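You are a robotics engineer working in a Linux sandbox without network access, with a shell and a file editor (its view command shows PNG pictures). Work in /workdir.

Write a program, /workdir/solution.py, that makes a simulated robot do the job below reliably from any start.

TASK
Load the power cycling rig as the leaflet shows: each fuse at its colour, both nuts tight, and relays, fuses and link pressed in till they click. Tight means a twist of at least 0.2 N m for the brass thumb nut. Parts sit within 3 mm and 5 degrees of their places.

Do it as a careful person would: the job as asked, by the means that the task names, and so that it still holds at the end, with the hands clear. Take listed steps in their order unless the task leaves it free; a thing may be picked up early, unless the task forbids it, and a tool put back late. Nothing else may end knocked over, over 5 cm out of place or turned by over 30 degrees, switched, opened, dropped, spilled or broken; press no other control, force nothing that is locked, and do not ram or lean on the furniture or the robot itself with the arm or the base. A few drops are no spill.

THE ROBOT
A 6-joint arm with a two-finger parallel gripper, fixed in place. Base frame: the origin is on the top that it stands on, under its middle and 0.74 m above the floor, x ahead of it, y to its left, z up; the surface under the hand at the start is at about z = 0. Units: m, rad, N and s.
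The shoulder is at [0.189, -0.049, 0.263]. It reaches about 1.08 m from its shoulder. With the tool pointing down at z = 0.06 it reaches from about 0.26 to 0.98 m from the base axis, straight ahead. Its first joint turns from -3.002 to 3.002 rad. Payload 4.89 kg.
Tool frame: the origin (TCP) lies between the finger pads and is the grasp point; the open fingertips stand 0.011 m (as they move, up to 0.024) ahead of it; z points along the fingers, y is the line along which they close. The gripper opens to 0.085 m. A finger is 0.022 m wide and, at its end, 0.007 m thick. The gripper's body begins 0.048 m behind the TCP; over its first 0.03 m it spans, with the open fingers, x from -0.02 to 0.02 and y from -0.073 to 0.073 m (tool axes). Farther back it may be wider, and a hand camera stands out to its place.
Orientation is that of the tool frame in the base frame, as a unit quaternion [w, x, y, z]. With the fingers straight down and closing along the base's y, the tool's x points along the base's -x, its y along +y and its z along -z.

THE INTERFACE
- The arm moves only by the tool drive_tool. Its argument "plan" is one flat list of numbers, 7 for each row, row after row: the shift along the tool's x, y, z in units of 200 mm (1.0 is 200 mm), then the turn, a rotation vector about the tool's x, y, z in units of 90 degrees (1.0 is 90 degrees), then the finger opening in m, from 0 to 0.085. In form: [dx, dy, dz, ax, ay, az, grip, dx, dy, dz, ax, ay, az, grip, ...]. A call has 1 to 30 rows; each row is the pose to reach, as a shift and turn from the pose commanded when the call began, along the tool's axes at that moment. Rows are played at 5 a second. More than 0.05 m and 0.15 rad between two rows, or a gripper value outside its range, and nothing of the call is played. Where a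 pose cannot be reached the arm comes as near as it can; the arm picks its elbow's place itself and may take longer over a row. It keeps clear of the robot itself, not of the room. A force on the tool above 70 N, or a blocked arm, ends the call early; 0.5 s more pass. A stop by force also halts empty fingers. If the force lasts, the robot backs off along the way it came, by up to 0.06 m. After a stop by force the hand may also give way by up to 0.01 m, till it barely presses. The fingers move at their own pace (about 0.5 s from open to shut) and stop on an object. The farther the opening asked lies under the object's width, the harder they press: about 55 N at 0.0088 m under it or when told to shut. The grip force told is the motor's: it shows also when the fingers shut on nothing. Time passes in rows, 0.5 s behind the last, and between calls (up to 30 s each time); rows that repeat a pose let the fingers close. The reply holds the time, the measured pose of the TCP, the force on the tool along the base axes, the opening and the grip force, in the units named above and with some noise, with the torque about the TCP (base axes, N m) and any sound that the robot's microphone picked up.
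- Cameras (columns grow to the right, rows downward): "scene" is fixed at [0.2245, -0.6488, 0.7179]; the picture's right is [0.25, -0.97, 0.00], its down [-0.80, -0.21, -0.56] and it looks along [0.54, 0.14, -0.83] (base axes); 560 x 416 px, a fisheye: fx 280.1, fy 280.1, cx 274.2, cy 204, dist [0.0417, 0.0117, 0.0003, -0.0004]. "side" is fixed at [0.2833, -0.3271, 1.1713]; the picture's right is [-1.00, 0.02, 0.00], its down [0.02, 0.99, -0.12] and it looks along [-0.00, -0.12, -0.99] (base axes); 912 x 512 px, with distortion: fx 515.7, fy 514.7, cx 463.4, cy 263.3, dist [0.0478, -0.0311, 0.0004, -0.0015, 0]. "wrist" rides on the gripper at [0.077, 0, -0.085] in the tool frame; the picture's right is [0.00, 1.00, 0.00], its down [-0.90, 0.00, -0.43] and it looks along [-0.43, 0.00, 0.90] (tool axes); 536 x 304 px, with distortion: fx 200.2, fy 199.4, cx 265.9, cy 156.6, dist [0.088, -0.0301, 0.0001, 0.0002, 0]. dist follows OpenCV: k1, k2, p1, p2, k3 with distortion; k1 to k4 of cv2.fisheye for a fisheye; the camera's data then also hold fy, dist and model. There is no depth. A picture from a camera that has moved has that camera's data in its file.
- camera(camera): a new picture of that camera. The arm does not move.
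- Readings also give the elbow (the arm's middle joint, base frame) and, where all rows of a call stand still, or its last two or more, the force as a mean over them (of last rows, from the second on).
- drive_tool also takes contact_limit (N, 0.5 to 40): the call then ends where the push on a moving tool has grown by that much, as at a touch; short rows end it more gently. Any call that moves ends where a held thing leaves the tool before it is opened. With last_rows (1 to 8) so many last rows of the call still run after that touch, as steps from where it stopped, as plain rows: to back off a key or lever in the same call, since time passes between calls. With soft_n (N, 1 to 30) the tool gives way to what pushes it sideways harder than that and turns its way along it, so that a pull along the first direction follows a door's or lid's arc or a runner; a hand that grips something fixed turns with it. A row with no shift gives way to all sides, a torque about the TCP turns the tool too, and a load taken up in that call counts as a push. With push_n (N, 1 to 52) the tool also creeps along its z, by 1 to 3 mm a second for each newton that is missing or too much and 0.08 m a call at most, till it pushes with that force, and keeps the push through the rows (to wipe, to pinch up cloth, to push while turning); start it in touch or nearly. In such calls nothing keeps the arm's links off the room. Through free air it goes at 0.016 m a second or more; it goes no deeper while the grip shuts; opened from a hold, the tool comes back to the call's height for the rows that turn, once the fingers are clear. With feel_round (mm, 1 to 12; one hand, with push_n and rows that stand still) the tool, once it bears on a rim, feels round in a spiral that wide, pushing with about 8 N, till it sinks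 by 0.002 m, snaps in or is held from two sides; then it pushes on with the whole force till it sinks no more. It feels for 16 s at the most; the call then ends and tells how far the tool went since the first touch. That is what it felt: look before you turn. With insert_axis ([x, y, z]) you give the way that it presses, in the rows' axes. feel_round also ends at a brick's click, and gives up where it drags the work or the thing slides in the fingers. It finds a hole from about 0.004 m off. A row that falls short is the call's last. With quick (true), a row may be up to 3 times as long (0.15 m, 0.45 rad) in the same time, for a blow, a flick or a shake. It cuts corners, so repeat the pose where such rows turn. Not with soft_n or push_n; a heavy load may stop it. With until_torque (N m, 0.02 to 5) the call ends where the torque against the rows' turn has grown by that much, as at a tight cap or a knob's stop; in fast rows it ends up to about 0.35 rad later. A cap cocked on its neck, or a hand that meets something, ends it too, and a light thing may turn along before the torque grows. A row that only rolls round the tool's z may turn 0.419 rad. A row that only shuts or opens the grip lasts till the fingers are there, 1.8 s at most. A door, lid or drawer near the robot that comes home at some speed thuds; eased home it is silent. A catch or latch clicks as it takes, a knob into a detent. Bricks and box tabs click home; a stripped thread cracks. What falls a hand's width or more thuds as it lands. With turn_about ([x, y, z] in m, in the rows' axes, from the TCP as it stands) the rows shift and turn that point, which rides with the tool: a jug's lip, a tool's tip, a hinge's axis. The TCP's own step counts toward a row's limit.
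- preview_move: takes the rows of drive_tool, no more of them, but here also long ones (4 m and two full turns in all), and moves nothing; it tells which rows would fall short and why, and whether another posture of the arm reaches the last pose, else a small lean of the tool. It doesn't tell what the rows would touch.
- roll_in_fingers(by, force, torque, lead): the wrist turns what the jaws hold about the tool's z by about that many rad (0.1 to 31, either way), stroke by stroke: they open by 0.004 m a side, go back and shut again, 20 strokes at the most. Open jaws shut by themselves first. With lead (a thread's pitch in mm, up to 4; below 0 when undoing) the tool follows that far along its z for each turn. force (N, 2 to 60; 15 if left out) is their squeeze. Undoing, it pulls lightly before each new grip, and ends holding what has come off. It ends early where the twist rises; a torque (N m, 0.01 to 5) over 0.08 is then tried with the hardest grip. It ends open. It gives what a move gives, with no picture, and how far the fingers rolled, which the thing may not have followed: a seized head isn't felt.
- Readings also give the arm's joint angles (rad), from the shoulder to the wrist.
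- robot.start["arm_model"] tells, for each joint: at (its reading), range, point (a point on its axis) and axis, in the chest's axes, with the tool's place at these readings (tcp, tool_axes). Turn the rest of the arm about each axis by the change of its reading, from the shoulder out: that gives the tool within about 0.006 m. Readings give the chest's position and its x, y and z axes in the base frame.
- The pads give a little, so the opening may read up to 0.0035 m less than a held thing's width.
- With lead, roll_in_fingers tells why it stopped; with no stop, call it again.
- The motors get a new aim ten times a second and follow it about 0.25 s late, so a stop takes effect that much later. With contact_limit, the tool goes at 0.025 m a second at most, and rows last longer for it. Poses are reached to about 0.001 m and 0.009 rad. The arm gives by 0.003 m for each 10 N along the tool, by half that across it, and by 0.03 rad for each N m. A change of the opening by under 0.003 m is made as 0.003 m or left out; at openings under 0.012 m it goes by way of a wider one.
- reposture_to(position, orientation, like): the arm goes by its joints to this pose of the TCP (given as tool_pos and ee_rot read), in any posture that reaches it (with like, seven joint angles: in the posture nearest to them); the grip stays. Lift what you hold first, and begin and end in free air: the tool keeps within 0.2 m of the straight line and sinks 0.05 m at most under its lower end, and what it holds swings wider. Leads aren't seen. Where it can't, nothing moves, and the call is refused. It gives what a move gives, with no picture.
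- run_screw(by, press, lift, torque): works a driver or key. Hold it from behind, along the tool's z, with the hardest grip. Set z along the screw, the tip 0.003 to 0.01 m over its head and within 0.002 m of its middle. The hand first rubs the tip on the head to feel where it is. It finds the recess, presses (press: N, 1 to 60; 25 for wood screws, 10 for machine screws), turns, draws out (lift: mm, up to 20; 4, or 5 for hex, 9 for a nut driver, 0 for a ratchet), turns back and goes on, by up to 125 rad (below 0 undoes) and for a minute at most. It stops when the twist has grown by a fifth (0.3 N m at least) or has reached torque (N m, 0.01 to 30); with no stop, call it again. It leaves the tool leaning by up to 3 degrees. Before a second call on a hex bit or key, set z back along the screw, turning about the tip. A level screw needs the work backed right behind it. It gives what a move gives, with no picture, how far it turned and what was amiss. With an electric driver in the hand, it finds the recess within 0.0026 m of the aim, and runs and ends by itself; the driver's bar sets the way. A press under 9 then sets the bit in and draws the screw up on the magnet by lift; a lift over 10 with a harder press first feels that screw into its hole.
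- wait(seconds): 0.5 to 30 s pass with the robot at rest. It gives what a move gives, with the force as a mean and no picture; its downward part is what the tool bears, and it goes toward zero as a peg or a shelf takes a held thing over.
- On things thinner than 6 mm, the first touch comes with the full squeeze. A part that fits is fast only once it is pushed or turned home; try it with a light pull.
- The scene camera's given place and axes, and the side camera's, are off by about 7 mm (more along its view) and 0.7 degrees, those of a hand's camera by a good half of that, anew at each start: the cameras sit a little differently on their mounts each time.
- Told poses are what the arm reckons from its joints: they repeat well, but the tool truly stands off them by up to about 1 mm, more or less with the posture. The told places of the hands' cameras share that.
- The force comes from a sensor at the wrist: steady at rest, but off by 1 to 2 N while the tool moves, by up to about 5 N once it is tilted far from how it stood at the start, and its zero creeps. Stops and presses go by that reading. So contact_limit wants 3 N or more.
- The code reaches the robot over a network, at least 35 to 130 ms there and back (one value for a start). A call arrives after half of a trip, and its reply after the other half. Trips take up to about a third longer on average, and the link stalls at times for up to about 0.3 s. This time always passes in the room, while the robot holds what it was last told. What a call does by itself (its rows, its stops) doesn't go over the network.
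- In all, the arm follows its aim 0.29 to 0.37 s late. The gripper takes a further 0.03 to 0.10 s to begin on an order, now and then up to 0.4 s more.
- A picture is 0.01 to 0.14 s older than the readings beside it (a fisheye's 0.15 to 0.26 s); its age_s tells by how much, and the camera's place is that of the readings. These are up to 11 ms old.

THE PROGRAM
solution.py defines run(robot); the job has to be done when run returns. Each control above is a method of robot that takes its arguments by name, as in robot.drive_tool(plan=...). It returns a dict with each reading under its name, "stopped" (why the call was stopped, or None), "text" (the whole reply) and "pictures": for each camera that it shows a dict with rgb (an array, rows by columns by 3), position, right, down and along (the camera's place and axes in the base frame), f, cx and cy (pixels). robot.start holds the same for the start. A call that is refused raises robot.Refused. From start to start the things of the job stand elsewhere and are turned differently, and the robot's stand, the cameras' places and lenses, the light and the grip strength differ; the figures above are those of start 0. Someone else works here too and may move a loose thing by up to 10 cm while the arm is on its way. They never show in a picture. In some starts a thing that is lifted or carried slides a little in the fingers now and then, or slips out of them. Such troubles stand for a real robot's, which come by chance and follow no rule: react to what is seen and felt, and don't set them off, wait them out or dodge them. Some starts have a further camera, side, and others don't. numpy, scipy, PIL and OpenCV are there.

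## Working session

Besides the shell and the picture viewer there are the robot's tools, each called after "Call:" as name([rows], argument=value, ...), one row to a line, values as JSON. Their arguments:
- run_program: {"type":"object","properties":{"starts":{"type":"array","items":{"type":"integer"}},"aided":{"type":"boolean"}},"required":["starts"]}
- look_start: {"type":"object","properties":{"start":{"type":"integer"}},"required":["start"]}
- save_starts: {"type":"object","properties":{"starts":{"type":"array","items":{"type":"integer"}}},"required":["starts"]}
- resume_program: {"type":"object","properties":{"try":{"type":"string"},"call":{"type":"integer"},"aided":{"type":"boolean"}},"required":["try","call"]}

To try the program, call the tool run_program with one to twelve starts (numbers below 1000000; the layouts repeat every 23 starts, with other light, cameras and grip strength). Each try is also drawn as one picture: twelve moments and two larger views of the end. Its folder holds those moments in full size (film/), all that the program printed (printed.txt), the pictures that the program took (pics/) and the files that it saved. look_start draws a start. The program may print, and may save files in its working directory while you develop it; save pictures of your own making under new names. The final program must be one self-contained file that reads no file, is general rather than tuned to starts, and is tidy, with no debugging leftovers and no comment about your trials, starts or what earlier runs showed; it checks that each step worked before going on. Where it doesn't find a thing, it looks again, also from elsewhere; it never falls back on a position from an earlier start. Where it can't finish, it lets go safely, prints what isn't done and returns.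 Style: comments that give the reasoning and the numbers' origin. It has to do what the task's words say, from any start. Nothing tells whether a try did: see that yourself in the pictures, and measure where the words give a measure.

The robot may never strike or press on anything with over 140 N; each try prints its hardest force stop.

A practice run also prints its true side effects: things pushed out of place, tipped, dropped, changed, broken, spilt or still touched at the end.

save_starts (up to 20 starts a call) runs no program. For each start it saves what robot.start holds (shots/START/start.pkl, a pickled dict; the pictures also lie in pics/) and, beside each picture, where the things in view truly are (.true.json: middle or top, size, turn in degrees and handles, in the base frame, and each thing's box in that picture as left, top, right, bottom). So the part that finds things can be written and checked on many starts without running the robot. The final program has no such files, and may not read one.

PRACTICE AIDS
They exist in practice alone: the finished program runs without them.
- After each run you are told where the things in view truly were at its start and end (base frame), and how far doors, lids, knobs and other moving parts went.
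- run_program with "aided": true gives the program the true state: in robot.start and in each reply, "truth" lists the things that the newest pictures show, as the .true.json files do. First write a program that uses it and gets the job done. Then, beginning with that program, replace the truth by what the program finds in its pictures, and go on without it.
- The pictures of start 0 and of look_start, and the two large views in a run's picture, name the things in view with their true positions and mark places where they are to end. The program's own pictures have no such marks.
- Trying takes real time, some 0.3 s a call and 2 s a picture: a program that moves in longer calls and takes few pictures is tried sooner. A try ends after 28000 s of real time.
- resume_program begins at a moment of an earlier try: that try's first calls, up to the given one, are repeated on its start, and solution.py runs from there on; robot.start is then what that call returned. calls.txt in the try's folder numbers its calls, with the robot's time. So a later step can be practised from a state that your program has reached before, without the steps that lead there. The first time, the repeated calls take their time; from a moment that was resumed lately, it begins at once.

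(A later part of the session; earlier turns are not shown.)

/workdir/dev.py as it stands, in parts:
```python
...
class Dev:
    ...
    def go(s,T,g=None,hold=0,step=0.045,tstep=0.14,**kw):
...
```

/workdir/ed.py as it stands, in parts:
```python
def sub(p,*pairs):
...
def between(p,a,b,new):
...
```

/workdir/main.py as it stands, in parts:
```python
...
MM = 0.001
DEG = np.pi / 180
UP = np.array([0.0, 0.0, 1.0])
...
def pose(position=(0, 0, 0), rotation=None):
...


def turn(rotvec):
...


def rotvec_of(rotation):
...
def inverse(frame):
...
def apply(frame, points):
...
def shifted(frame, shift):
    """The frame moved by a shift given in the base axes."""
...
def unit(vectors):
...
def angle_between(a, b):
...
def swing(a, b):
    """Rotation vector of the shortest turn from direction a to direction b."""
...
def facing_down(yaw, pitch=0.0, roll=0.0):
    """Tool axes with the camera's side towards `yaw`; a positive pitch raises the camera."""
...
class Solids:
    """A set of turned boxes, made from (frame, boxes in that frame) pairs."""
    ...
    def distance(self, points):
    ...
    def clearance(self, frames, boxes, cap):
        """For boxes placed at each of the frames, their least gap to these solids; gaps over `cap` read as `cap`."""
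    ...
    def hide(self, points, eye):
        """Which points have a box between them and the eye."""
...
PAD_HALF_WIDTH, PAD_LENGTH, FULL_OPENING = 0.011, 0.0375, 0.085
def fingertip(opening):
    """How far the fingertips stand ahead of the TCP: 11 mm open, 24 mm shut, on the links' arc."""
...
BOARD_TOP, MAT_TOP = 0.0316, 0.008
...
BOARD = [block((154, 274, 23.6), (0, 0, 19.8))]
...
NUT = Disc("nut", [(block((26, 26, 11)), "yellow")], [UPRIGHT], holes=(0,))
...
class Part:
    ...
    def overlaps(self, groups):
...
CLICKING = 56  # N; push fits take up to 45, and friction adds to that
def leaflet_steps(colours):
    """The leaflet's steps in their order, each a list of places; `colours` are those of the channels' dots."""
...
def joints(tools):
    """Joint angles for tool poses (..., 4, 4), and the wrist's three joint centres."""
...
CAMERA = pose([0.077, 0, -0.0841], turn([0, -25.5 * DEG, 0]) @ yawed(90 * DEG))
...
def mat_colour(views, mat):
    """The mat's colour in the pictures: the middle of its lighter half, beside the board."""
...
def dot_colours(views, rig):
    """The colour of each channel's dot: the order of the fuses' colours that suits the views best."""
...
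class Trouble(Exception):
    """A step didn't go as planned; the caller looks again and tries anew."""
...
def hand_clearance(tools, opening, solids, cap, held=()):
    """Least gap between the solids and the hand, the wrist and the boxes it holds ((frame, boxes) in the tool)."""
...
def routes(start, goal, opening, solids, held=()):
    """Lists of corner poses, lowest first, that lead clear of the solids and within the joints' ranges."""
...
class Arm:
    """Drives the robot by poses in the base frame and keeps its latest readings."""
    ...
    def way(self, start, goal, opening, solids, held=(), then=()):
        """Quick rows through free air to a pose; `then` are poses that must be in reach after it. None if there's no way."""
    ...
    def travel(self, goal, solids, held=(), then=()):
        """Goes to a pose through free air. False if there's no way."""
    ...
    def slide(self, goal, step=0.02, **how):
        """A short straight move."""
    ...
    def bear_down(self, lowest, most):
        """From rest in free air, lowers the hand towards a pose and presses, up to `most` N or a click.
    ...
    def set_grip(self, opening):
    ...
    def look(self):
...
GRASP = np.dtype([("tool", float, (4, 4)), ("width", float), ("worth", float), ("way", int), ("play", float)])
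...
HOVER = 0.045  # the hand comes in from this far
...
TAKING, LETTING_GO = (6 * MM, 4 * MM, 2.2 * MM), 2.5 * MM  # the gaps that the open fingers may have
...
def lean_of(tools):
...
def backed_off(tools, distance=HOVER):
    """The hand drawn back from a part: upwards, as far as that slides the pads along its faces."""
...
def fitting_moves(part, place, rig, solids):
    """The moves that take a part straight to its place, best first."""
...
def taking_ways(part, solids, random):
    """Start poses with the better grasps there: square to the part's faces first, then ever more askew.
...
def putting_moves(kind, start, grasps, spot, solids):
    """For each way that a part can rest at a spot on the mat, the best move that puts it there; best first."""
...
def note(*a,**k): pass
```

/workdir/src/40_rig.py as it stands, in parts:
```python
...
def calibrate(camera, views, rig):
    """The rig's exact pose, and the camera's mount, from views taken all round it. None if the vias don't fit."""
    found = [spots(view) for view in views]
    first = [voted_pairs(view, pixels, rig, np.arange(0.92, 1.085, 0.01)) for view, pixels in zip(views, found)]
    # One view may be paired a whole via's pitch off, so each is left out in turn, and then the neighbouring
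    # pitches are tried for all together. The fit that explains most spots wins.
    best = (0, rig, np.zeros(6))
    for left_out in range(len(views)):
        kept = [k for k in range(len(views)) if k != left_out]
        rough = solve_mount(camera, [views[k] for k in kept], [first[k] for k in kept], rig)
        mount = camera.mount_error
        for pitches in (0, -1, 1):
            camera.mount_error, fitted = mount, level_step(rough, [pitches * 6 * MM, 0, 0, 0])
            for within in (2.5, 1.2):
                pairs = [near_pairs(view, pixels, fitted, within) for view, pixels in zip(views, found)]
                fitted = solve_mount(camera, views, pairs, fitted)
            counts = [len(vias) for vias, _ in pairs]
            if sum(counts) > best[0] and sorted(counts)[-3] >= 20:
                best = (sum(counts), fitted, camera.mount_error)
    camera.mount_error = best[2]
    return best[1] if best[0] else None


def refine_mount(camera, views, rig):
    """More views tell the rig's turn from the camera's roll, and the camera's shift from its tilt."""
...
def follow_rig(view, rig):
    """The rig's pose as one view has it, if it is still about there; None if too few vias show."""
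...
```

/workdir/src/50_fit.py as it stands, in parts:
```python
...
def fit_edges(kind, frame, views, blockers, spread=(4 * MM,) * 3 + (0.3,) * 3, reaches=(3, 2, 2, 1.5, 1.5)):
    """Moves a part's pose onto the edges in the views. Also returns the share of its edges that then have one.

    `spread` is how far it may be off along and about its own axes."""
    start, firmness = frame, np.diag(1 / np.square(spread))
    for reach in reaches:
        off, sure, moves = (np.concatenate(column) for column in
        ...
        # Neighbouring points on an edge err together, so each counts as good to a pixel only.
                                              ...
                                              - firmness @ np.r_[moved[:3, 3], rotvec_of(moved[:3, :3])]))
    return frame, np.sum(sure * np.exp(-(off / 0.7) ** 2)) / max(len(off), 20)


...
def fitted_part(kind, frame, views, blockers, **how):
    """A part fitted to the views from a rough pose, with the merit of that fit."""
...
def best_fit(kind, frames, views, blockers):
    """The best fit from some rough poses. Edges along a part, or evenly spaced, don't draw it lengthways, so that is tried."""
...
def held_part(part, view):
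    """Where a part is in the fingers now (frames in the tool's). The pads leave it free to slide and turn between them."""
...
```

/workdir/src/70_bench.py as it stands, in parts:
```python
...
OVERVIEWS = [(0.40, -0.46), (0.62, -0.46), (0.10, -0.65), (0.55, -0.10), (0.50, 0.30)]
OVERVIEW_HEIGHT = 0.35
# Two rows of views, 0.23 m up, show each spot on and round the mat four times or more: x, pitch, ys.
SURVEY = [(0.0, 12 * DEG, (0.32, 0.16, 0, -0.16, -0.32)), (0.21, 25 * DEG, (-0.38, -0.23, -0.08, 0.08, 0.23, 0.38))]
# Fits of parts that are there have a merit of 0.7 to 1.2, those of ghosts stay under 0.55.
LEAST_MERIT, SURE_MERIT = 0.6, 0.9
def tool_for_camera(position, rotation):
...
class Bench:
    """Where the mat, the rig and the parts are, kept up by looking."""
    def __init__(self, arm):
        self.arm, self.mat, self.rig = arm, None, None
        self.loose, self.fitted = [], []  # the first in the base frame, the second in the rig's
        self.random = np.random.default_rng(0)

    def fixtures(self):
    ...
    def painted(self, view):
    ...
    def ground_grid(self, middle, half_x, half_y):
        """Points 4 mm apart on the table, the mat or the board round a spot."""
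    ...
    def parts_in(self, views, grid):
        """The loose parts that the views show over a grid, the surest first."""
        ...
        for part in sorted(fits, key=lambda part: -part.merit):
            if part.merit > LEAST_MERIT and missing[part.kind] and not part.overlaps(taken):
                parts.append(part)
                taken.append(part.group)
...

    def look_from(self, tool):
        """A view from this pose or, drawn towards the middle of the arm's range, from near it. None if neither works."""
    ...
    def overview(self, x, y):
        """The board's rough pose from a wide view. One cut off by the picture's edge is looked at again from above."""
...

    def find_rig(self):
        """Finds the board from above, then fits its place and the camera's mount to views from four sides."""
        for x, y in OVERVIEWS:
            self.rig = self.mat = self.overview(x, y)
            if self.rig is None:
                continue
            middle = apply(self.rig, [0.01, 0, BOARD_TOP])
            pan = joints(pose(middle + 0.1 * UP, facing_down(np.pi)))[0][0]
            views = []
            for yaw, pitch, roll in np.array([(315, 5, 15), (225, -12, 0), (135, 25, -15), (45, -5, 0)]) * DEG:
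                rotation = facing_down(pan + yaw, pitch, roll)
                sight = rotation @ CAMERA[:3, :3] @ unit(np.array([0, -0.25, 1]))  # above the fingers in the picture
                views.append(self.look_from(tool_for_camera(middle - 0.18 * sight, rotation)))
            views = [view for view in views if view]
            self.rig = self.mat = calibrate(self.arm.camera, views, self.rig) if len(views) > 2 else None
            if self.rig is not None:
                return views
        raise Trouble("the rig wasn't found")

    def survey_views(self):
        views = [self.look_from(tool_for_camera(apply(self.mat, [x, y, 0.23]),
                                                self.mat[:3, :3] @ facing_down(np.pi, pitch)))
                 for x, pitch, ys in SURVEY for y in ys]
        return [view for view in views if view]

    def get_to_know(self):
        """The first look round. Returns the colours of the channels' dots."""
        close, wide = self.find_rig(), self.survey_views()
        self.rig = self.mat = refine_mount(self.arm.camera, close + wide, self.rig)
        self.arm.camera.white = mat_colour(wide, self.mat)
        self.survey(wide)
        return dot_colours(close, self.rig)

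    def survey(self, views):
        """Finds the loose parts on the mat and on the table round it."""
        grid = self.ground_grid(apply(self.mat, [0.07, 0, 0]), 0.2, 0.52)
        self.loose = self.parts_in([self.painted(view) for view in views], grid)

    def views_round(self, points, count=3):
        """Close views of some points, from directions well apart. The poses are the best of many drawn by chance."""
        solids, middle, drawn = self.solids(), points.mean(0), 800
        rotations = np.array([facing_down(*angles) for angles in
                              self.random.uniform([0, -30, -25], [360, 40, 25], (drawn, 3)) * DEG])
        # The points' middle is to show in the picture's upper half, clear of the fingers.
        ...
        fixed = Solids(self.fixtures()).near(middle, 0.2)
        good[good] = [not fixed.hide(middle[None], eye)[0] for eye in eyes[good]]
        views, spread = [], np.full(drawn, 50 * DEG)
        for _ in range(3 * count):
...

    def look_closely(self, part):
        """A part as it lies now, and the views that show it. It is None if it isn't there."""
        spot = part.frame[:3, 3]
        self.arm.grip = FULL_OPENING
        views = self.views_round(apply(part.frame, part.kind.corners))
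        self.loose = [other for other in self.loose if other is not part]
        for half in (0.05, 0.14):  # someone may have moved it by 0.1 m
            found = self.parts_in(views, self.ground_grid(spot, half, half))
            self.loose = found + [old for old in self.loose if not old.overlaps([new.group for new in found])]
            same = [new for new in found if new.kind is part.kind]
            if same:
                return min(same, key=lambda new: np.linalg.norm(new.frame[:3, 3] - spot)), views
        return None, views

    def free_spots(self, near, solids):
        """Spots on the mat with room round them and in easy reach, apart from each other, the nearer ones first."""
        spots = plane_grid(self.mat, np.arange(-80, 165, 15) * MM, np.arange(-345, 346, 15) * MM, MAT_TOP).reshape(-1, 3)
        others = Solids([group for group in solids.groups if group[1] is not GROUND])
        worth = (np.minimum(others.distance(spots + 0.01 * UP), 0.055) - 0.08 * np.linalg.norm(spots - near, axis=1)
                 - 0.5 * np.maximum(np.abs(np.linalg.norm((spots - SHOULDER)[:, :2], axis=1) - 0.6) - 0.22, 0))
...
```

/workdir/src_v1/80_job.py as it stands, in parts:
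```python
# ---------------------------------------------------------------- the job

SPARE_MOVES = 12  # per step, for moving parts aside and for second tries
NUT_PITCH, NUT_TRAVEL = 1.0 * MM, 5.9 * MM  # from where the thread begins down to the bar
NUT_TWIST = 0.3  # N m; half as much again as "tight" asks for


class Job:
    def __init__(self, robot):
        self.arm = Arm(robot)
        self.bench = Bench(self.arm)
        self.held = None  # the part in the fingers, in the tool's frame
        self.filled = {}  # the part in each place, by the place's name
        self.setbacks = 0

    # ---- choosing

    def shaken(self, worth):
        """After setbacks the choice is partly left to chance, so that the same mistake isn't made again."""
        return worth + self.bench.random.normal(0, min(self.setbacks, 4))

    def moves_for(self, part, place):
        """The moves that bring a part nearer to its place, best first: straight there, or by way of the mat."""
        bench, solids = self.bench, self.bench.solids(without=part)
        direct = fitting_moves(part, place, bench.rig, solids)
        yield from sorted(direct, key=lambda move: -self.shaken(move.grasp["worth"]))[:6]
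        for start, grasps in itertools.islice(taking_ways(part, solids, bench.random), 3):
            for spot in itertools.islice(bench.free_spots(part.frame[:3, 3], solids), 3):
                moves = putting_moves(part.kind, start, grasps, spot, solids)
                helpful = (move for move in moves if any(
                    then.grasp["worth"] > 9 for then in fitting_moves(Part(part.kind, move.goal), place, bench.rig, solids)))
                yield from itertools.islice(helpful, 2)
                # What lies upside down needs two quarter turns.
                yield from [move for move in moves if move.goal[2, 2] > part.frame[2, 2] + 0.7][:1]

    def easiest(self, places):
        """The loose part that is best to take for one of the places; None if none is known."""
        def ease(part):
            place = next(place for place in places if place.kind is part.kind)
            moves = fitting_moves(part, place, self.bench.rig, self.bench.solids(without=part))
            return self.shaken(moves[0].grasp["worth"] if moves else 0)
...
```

View /workdir/v/a.png

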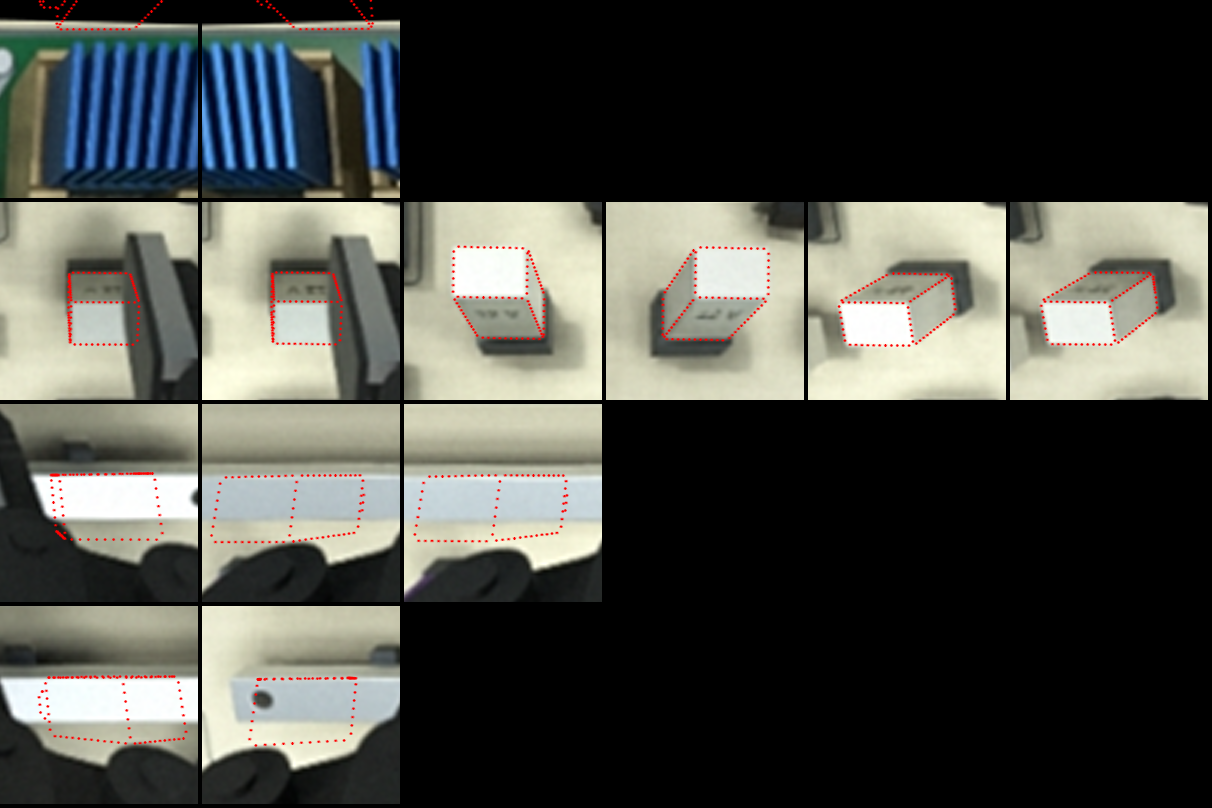

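```bash
cd /workdir; export OMP_NUM_THREADS=1 OPENBLAS_NUM_THREADS=1; python3 - <<'E'
from ed import *
sub('50_fit.py',("""    return frame, np.sum(sure * np.exp(-(off / 0.7) ** 2)) / max(len(off), 20)
""","""    # A view shows about 0.4 of all edges. Where far fewer show, a good share of them is no proof.
    return frame, np.sum(sure * np.exp(-(off / 0.7) ** 2)) / max(len(off), 0.17 * len(kind.edges) * min(len(views), 3))
"""))
sub('70_bench.py',("""            if part.merit > LEAST_MERIT and missing[part.kind] and not part.overlaps(taken):
""","""            rests = Solids(self.fixtures() + taken).clearance(part.frame[None], part.kind.boxes, 0.01)[0] < 0.006
            if part.merit > LEAST_MERIT and missing[part.kind] and rests and not part.overlaps(taken):
"""))
between('70_bench.py','# Two rows of views','# Fits of parts','''# Two rows of views, 0.23 m up, show each spot on and round the mat four times or more: x, yaw, pitch, ys.
# The second pair of rows is for looking again from elsewhere.
SURVEYS = [[(0.0, 180, 12, np.linspace(0.32, -0.32, 5)), (0.21, 180, 25, np.linspace(-0.38, 0.38, 6))],
           [(-0.02, 90, 15, np.linspace(0.44, -0.36, 7)), (0.17, 270, 15, np.linspace(-0.44, 0.36, 7))]]
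''')
between('70_bench.py','    def find_rig(','    def views_round','''    def find_rig(self):
        """Fits the rig's place and the camera's mount to views from four sides; returns those views.

        It is looked for where it last was, and then from above."""
        first, last = self.mat is None, self.rig
        for rough in itertools.chain([last], (self.overview(x, y) for x, y in OVERVIEWS)):
            if rough is None:
                continue
            self.rig, self.mat = rough, rough if first else self.mat
            middle = apply(rough, [0.01, 0, BOARD_TOP])
            pan = joints(pose(middle + 0.1 * UP, facing_down(np.pi)))[0][0]
            views = []
            for yaw, pitch, roll in np.array([(315, 5, 15), (225, -12, 0), (135, 25, -15), (45, -5, 0)]) * DEG:
                rotation = facing_down(pan + yaw, pitch, roll)
                sight = rotation @ CAMERA[:3, :3] @ unit(np.array([0, -0.25, 1]))  # above the fingers in the picture
                views.append(self.look_from(tool_for_camera(middle - 0.18 * sight, rotation)))
            views = [view for view in views if view]
            rig = calibrate(self.arm.camera, views, rough) if len(views) > 2 else None
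            if rig is not None:
                self.rig, self.mat = rig, rig if first else self.mat
                return views
        self.rig, self.mat = last, None if first else self.mat
        raise Trouble("the rig wasn't found")

    def look_round(self):
        """Finds the rig, and the loose parts on it, on the mat and on the table round that. Each time it looks wider."""
        self.arm.grip = FULL_OPENING
        close, wider = self.find_rig(), min(self.surveys, 4) * 0.02
        wide = [self.look_from(tool_for_camera(apply(self.mat, [x, y * (1 + 2 * wider), 0.23 + wider / 2]),
                                               self.mat[:3, :3] @ facing_down(yaw * DEG, pitch * DEG)))
                for x, yaw, pitch, ys in SURVEYS[self.surveys % 2] for y in ys]
        views = close + [view for view in wide if view]
        self.rig = refine_mount(self.arm.camera, views, self.rig)
        if not self.surveys:
            self.mat, self.arm.camera.white = self.rig, mat_colour(views[len(close):], self.rig)
            self.colours = dot_colours(close, self.rig)
        self.surveys += 1
        grid = self.ground_grid(apply(self.mat, [0.07, 0, 0]), 0.2 + 1.5 * wider, 0.52 + 1.5 * wider)
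        self.loose = self.parts_in([self.painted(view) for view in views], grid)
        note("survey", len(self.loose), len(self.fitted), keep=views)

    def follow(self, view):
        """Updates the rig's pose from a view. False if too little of it shows."""
        rig = follow_rig(view, self.rig)
        note("follow", None if rig is None else (inverse(self.rig) @ rig)[:3, 3] / MM)
        self.rig = self.rig if rig is None else rig
        return rig is not None

''')
sub('70_bench.py',("""        self.arm, self.mat, self.rig = arm, None, None
""","""        self.arm, self.mat, self.rig = arm, None, None
        self.surveys, self.colours = 0, None  # the colours are those of the channels' dots
"""),
("""        good[good] = [not fixed.hide(middle[None], eye)[0] for eye in eyes[good]]
""","""        top = np.r_[middle[:2], points[:, 2].max()]
        good[good] = [not fixed.hide(top[None], eye)[0] for eye in eyes[good]]
"""),
("""        solids, middle, drawn = self.solids(), points.mean(0), 800
""","""        solids, middle, drawn = self.solids(), points.mean(0), 800
        self.arm.grip = FULL_OPENING
"""))
between('70_bench.py','    def look_closely','    def free_spots','''    def look_closely(self, part):
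        """A part as it lies now, and the views that show it."""
        for _ in range(3):
            spot, views = part.frame[:3, 3], self.views_round(apply(part.frame, part.kind.corners))
            self.loose = [other for other in self.loose if other is not part]
            for half in (0.05, 0.14):  # someone may have moved it by 0.1 m
                found = self.parts_in(views, self.ground_grid(spot, half, half))
                self.loose = found + [old for old in self.loose if not old.overlaps([new.group for new in found])]
                same = [new for new in found if new.kind is part.kind]
                if same:
                    break
            else:
                break
            part = min(same, key=lambda new: np.linalg.norm(new.frame[:3, 3] - spot))
            if np.linalg.norm(part.frame[:3, 3] - spot) < 0.025:
                return part, views
        raise Trouble(f"the {part.kind.name} isn't where it was")

''')
sub('40_rig.py',("    best = (0, rig, np.zeros(6))\n","    best = (0, rig, camera.mount_error)\n"))
open('/workdir/src/80_job.py','w').write('''# ---------------------------------------------------------------- the job

MOST_SETBACKS, MOST_MOVES = 14, 90  # the 20 parts take some 35 moves and checks if all goes well
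NUT_PITCH, NUT_TRAVEL = 1.0 * MM, 5.9 * MM  # from where the thread begins down to the bar
NUT_TWIST = 0.3  # N m; half as much again as "tight" asks for
# Where a part is aimed at each try (mm); the lead-ins catch it from about 1.5 mm off.
AIMS = ((0, 0, 0), (1, 1, 0), (-1, -1, 0), (1, -1, 0), (-1, 1, 0))


def sits(frame, place):
    """Whether a part at this pose in the rig's frame is in its place. A nut may be anywhere on its thread."""
    off, upright = frame[:3, 3] - place.frame[:3, 3], frame[2, 2]
    if place.kind is NUT:
        off[2] -= np.clip(off[2], -NUT_TRAVEL, 0)
    if len(place.kind.paints) == 1:
        upright = abs(upright)
    return np.linalg.norm(off) < 2.2 * MM and upright > np.cos(6 * DEG)


class Job:
    def __init__(self, robot):
        self.arm = Arm(robot)
        self.bench = Bench(self.arm)
        self.steps = []
        self.held = None  # the part in the fingers, in the tool's frame
        self.filled = {}  # the part in each place, by the place's name
        self.checked = set()  # the places in which their part has been seen since
        self.tight = False
        self.setbacks = 0  # since a part last went in

    # ---- choosing

    def shaken(self, worth):
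        """After setbacks the choice is partly left to chance, so that the same mistake isn't made again."""
        return worth + self.bench.random.normal(0, min(self.setbacks, 4))

    def moves_for(self, part, place):
        """The moves that bring a part nearer to its place, best first: straight there, or by way of the mat.

        Without a place it is only to be got out of the way."""
        bench, solids = self.bench, self.bench.solids(without=part)

        def helpful(move):
            return not place or any(then.grasp["worth"] > 9 for then in
                                    fitting_moves(Part(part.kind, move.goal), place, bench.rig, solids))
        if place:
            direct = fitting_moves(part, place, bench.rig, solids)
            yield from sorted(direct, key=lambda move: -self.shaken(move.grasp["worth"]))[:6]
        others = []
        for start, grasps in itertools.islice(taking_ways(part, solids, bench.random), 3):
            for spot in itertools.islice(bench.free_spots(part.frame[:3, 3], solids), 3):
                moves = putting_moves(part.kind, start, grasps, spot, solids)
                yield from itertools.islice(filter(helpful, moves), 2)
                # What lies upside down needs two quarter turns.
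                yield from [move for move in moves if move.goal[2, 2] > part.frame[2, 2] + 0.7][:1]
                others += moves[:1]
        yield from others  # in the open it can be taken in more ways

    def easiest(self, places):
        """The loose part that is best to take for one of the places. One that lies on the rig goes first."""
        def ease(part):
            place = next(place for place in places if place.kind is part.kind)
            moves = fitting_moves(part, place, self.bench.rig, self.bench.solids(without=part))
            on_rig = Solids([(self.bench.rig, BOARD)]).distance(part.frame[:3, 3] * [1, 1, 0] + UP * 0.02) < 0
            return self.shaken(moves[0].grasp["worth"] if moves else 0) + 50 * on_rig
        parts = [part for part in self.bench.loose if any(place.kind is part.kind for place in places)]
        if not parts:
            raise Trouble(f"no part was found for {places[0].name}")
        return max(parts, key=ease)

    # ---- handling

    def take(self, part, move, views):
        """Takes a part up. False if the arm has no way there or on to where the move ends."""
        arm, bench, grasp = self.arm, self.bench, move.grasp
        tool, seat, others = move.start @ grasp["tool"], move.goal @ grasp["tool"], bench.solids(without=part)
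        held = Part(part.kind, inverse(grasp["tool"]))
        onward = (shifted(tool, UP * HOVER), shifted(seat, UP * HOVER), grasp["width"], others, held.group)
        arm.grip = grasp["width"] + 2 * grasp["play"]
        if not (next(routes(*onward), None) and arm.travel(backed_off(tool), bench.solids(), then=[tool])
                and arm.way(*onward, then=[seat])):
            return False
        # A last picture tells whether it has been moved meanwhile, and sharpens its place.
        view, near = bench.painted(arm.look()), others.near(part.frame[:3, 3], 0.2)
        still = fitted_part(part.kind, part.frame, [view], near, spread=(0.3 * MM,) * 3 + (DEG,) * 3, reaches=(1.5, 1.5))
        note("pregrasp", part.merit, still.merit)
        if still.merit < 0.45:
            raise Trouble(f"the {part.kind.name} isn't where it was")
        frame = fit_edges(part.kind, part.frame, views + [view] * 2, near, reaches=(2, 1.5, 1.5))[0]
        tool = frame @ inverse(part.frame) @ tool
        arm.slide(backed_off(tool, 0.022))
        arm.slide(tool, contact_limit=6)
        if arm.stopped and arm.tool[2, 3] > tool[2, 3] + 1.5 * MM:
            raise Trouble(f"the fingers met something beside the {part.kind.name}")
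        held.frame = inverse(arm.tool) @ tool @ held.frame
        held.frame[1, 3] = inverse(grasp["tool"])[1, 3]  # the closing pads bring it to the middle
        arm.set_grip(0)
        note("grip", grasp["width"], arm.opening, arm.force)
        # The pads give by up to 3.5 mm; a part taken askew is wider than it is square.
        if not -4 * MM < arm.opening - grasp["width"] < max(1.5 * MM, 2 * grasp["play"] - 10 * MM):
            raise Trouble(f"the fingers didn't close on the {part.kind.name}")
        self.held = held
        bench.loose.remove(part)
        arm.slide(shifted(arm.tool, UP * HOVER))
        return True

    def carry_over(self, goal, height):
        """Brings the held part to a height above a goal. False if the arm has no way."""
        seat = goal @ inverse(self.held.frame)
        return self.arm.travel(shifted(seat, UP * height), self.bench.solids(), self.held.group, then=[seat])

    def let_go(self, play):
        """Opens the fingers and draws back. Returns the part, in the base frame."""
        arm = self.arm
        part, self.held = Part(self.held.kind, arm.tool @ self.held.frame), None
        arm.set_grip(min(arm.opening + 2 * play + 1.5 * MM, FULL_OPENING))
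        arm.slide(backed_off(arm.tool))
        return part

    def put_down(self, goal):
        """Sets the held part on the mat, by touch, since it may have slid in the fingers. False if there's no way."""
        if not self.carry_over(goal, 0.03):
            return False
        self.arm.slide(shifted(self.arm.tool, -UP * 0.038), contact_limit=4)
        self.bench.loose.append(self.let_go(5 * MM))
        return True

    def put_aside(self):
        """Sets the held part down on any free spot. If it sits too deep in the fingers, their tips touch first."""
        arm, kind, solids = self.arm, self.held.kind, self.bench.solids()
        for deeper, spot in itertools.product((0, 0.004, 0.008), list(self.bench.free_spots(arm.tool[:3, 3], solids))):
            held = shifted(self.held.frame, UP * deeper)
            for move in putting_moves(kind, None, np.array([(inverse(held), arm.opening, 0, 0, 0)], GRASP), spot, solids)[:4]:
                if self.put_down(move.goal @ inverse(held) @ self.held.frame):
                    return
        raise Trouble(f"the {kind.name} can't be put down")

    def sight_rig(self, held=()):
        """A view from over the rig, which updates its pose. Where the hand hides too much, it looks from higher up."""
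        arm, bench = self.arm, self.bench
        view, low = arm.look(), arm.tool
        if not (bench.follow(view) or arm.travel(shifted(low, UP * 0.05), bench.solids(), held) and bench.follow(arm.look())):
            raise Trouble("the rig isn't where it was")
        return view

    def insert(self, place, goal):
        """Lowers the held part into its place, pushes it home and lets go."""
        arm, bench, in_rig = self.arm, self.bench, inverse(self.bench.rig) @ goal
        if not self.carry_over(goal, place.depth + 0.025):
            raise Trouble(f"the arm has no way to carry the {place.kind.name}")
        for aim in np.array(AIMS) * MM:
            # One picture shows both the part in the fingers and the board, so the camera's errors cancel.
            view = self.sight_rig(self.held.group)
            held = held_part(self.held, view)
            note("hover", held.merit, (held.frame - self.held.frame)[:3, 3] / MM,
                 rotvec_of(held.frame[:3, :3] @ self.held.frame[:3, :3].T) / DEG, keep=(self.held, held, in_rig, view))
            self.held, seat = held, bench.rig @ shifted(in_rig, aim) @ inverse(held.frame)
            if hand_clearance(seat[None], arm.opening, bench.solids(), MM)[0] < -2.5 * MM:
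                raise Trouble(f"the {held.kind.name} has slid too far in the fingers")
            arm.slide(shifted(seat, UP * (place.depth + 0.008)))
            short = arm.bear_down(shifted(seat, -UP * 0.005), place.push) - seat[2, 3]
            note("pressed", short / MM, arm.heard)
            # On a rim it stays 5 mm short or more, and a plug that hasn't clicked 3 mm.
            if arm.clicked or -4 * MM < short < (1.5 if place.push == CLICKING else 3) * MM:
                self.let_go(LETTING_GO)
                self.fill(place)
                return
            arm.slide(shifted(seat, UP * (place.depth + 0.025)))
        raise Trouble(f"{place.name} doesn't go in")

    def fill(self, place):
        self.filled[place.name], self.setbacks = Part(place.kind, place.frame), 0
        self.bench.fitted.append(self.filled[place.name])

    def run_nut(self, place, height):
        """Turns a nut down until it is tight or has sunk to a height. Returns whether it is tight."""
        arm, bench, nut = self.arm, self.bench, self.filled[place.name]
        arm.grip = NUT.size[0] + 0.010
        # The fingertips stay 3 mm above the nut's underside, clear of the bar.
        middle = nut.frame[:3, 3] + UP * (fingertip(arm.grip) - NUT.size[2] / 2 + 3 * MM)
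        tools = [pose(middle, facing_down(yaw)) for yaw in np.arange(4) * 90 * DEG]
        tool = next((tool for tool in sorted(tools, key=lambda tool: abs(joints(bench.rig @ tool)[0][5]))
                     if arm.travel(shifted(bench.rig @ tool, UP * 0.03), bench.solids(), then=[bench.rig @ tool])), None)
        if tool is None:
            raise Trouble(f"the arm has no way to {place.name}")
        self.sight_rig()
        tool, seated, tight = bench.rig @ tool, place.frame[2, 3] - NUT_TRAVEL, False
        arm.slide(shifted(tool, UP * 0.02))
        arm.slide(tool, contact_limit=6)
        while not tight and nut.frame[2, 3] > height + 0.05 * MM:
            rolled, tight = arm.roll(min(12, 2 * np.pi * (nut.frame[2, 3] - height) / NUT_PITCH))
            sunk = UP * NUT_PITCH * max(rolled, 0.1) / (2 * np.pi)
            tool = shifted(tool, -sunk * (nut.frame[2, 3] > seated))
            nut.frame = shifted(nut.frame, -sunk)
            note("rolled", rolled, tight, nut.frame[2, 3] / MM, (arm.tool - tool)[:3, 3] / MM, arm.stopped, arm.heard)
            arm.slide(pose(tool[:3, 3], turn(swing(arm.tool[:3, 2], -UP)) @ arm.tool[:3, :3]))
        arm.slide(shifted(arm.tool, UP * HOVER))
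        return tight

    def tighten(self, first, second):
        """One nut alone would lever the bar's other end up, so the first waits just above the bar for the second."""
        seated = first.frame[2, 3] - NUT_TRAVEL
        self.checked -= {first.name, second.name}
        self.run_nut(first, seated + 0.8 * MM)
        for place in (second, first, second):
            if not self.run_nut(place, seated - 3 * MM):
                raise Trouble(f"{place.name} turns without getting tight")
        self.tight = True

    # ---- the steps

    def move(self, part, place, views):
        """Makes the best move that the arm can for a part. False if there's none."""
        move = next((move for move in self.moves_for(part, place) if self.take(part, move, views)), None)
        if move is None:
            return False
        note("move", move.place and move.place.name, move.grasp["worth"], lean_of(move.start @ move.grasp["tool"]) / DEG,
             lean_of(move.goal @ move.grasp["tool"]) / DEG)
        if move.place:
            self.insert(place, move.goal)
        elif not self.put_down(move.goal):
            self.put_aside()
        return True

    def advance(self, places):
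        """One move towards filling one of the places."""
        bench = self.bench
        part, views = bench.look_closely(self.easiest(places))
        note("close", part.kind.name, part.merit, apply(inverse(bench.rig), part.frame[:3, 3]) / MM,
             angle_between(part.frame[:3, 2], UP) / DEG, keep=(part, views))
        places = [place for place in places if place.kind is part.kind]
        for place in places:
            if sits(inverse(bench.rig) @ part.frame, place):
                bench.loose.remove(part)
                self.fill(place)
                self.confirm(place, part)
                return
        if self.move(part, places[0], views):
            return
        # It is hemmed in, so a neighbour has to go first.
        gaps = {other: Solids([other.group]).distance(part.frame[:3, 3]) for other in bench.loose if other is not part}
        for other in sorted(gaps, key=gaps.get)[:3]:
            if gaps[other] < 0.06 and other in bench.loose:
                other, views = bench.look_closely(other)
                if self.move(other, None, views):
                    return
        raise Trouble(f"the hand can't take the {part.kind.name}")

    def confirm(self, place, seen):
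        self.checked.add(place.name)
        if place.kind is NUT:
            self.filled[place.name].frame = shifted(place.frame, UP * (seen.frame - self.bench.rig @ place.frame)[2, 3])

    def inspect(self, places):
        """Looks at the parts in some places from three sides. One that isn't seen there counts as loose again."""
        bench = self.bench
        for _ in range(2):
            views = bench.views_round(np.concatenate([apply(bench.rig @ place.frame, place.kind.corners) for place in places]))
            any(bench.follow(view) for view in views)
            for place in places:
                part, frame = self.filled[place.name], bench.rig @ place.frame
                guesses = [shifted(frame, UP * rise * MM) for rise in ((1, -1.5, -4, -6) if place.kind is NUT else (0, 3, 6))]
                seen = best_fit(part.kind, guesses + [frame @ pose(rotation=UPSIDE_DOWN)], views, bench.solids(without=part))
                note("inspect", place.name, seen.merit, (seen.frame - frame)[:3, 3] / MM,
                     angle_between(seen.frame[:3, 2], UP) / DEG, keep=(seen, views))
                if seen.merit > 0.45 and sits(inverse(bench.rig) @ seen.frame, place):
                    self.confirm(place, seen)
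            places = [place for place in places if place.name not in self.checked]
            if not places:
                return
        for place in places:
            bench.fitted.remove(self.filled.pop(place.name))
            self.tight &= place.kind is not NUT
        raise Trouble(f"{places[0].name} isn't in its place")

    def free_hand(self):
        """Gets the hand empty and clear."""
        arm = self.arm
        if self.held and arm.empty:
            # What fell may have knocked the last step's parts out of their places, if nothing holds them yet.
            k = next(k for k, places in enumerate(self.steps) if any(place.name not in self.checked for place in places))
            if k and not any(place.name in self.filled for place in self.steps[k]):
                self.checked -= {place.name for place in self.steps[k - 1]}
            self.held = None
        if not self.held and arm.grip == 0:
            arm.set_grip(min(arm.opening + 0.008, FULL_OPENING))
        arm.slide(shifted(arm.tool, UP * np.clip(0.13 - arm.tool[2, 3], 0.005, 0.07)))
        if self.held:
            self.put_aside()

    def go_on(self):
        """Does the next thing that the leaflet asks for. False if there's nothing left."""
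        for places in self.steps:
            empty = [place for place in places if place.name not in self.filled]
            unseen = [place for place in places if place.name not in self.checked]
            if empty:
                self.advance(empty)
            elif unseen:
                self.inspect(unseen)
            elif places[0].kind is NUT and not self.tight:
                self.tighten(*places)
            else:
                continue
            return True
        return False

    def work(self):
        """Works through the steps. After any setback it empties the hand and looks at everything afresh."""
        setbacks, fresh = 0, False
        for _ in range(MOST_MOVES):
            try:
                if not fresh:
                    self.free_hand()
                    self.bench.look_round()
                    self.steps, fresh = leaflet_steps(self.bench.colours), True
                if not self.go_on():
                    return
            except (Trouble, self.arm.robot.Refused) as trouble:
                print(f"Setback: {trouble}.")
                note("TROUBLE", str(trouble), self.arm.stopped)
                setbacks, self.setbacks, fresh = setbacks + 1, self.setbacks + 1, False
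                if setbacks > MOST_SETBACKS:
                    return

    def left_undone(self):
        undone = [place.name for places in self.steps for place in places if place.name not in self.checked]
        return undone + ["tightening the nuts"] * (not self.tight) if self.steps else ["everything"]


def run(robot):
    job = Job(robot)
    job.work()
    for _ in range(3):
        try:
            job.free_hand()
            break
        except (Trouble, robot.Refused) as trouble:
            print(f"Setback: {trouble}.")
    undone = job.left_undone()
    print("Not done: " + ", ".join(undone) + "." if undone else "The rig is loaded.")
''')
E
python3 build.py; python3 t30.py | tail -12; cat t18.py
```

```text
[273, 276, 279, 282, 285, 288, 291, 294, 297, 300, 303, 306, 309]
[('clamp bar', '1.05'), ('relay', '0.84')]
relay 0.79 paint 0.73 area 516 [117. -26.  28.] 30 [50, 70, 70]
relay 0.84 paint 0.27 area 596 [100. 177.  26.] 1 [40, 42, 90, 90, 90, 90]
relay 0.89 paint 0.60 area 262 [117.  68.  29.] 99 [9, 26, 29, 74]
relay 0.92 paint 0.71 area 256 [91. 67. 77.] 30 [26, 37, 39]
relay 0.88 paint 0.77 area 225 [ 93. -83.  75.] 39 [32, 16]
from dev import *
K={k.name:k for k in KIT}
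class A: pass
def reloc(b,p,pl):
    S=b.solids(p); n=0
    for k,(start,G) in enumerate(taking_ways(p,S,b.random)):
        for spot in b.free_spots(p.frame[:3,3],S):
            for m in putting_moves(p.kind,start,G,spot,S):
                n+=1; f=fitting_moves(Part(p.kind,m.goal),pl,b.rig,S)
                if f and f[0].grasp['worth']>9: return 'k%d n%d w%.0f l%.0f/%.0f up%.1f d%.2f>%.0f'%(k,n,m.grasp['worth'],lean_of(start@m.grasp['tool'])/DEG,lean_of(m.goal@m.grasp['tool'])/DEG,m.goal[2,2],np.linalg.norm(spot-p.frame[:3,3]),f[0].grasp['worth'])
        if k>=1: return 'NO n%d'%n
    return 'NONE'
def job(s):
    rig,P=pickle.load(open(f'v/parts{s}.pkl','rb')); b=Bench(A()); b.mat=b.rig=rig; b.loose=[Part(K[n],f,m) for n,f,m in P]
    out='%d:'%s; t0=time.time()
    for step in leaflet_steps(['orange','yellow','red','green']):
        todo=list(step); out+=' |'
        while todo:
            opts=[]
            for p in b.loose:
                pl=next((x for x in todo if x.kind is p.kind),None)
                if pl: 
                    m=fitting_moves(p,pl,rig,b.solids(p)); opts.append((m[0].grasp['worth'] if m else -9,p,pl,m))
                    if m and m[0].grasp['worth']>15: break
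            w,p,pl,m=max(opts,key=lambda o:o[0])
            if not m:
                t1=time.time(); out+=' R%s[%s %.0fs]'%(p.kind.name[:3],reloc(b,p,pl),time.time()-t1)
            todo=[x for x in todo if x is not pl]; b.loose.remove(p); b.fitted.append(Part(p.kind,pl.frame))
    print(out,'%.0fs'%(time.time()-t0),flush=True)
if __name__=='__main__':
    import multiprocessing as mp
    cv2.setNumThreads(1)
    with mp.Pool(2) as p: p.map(job,[int(a) for a in sys.argv[1:]] or ALL,1)
```

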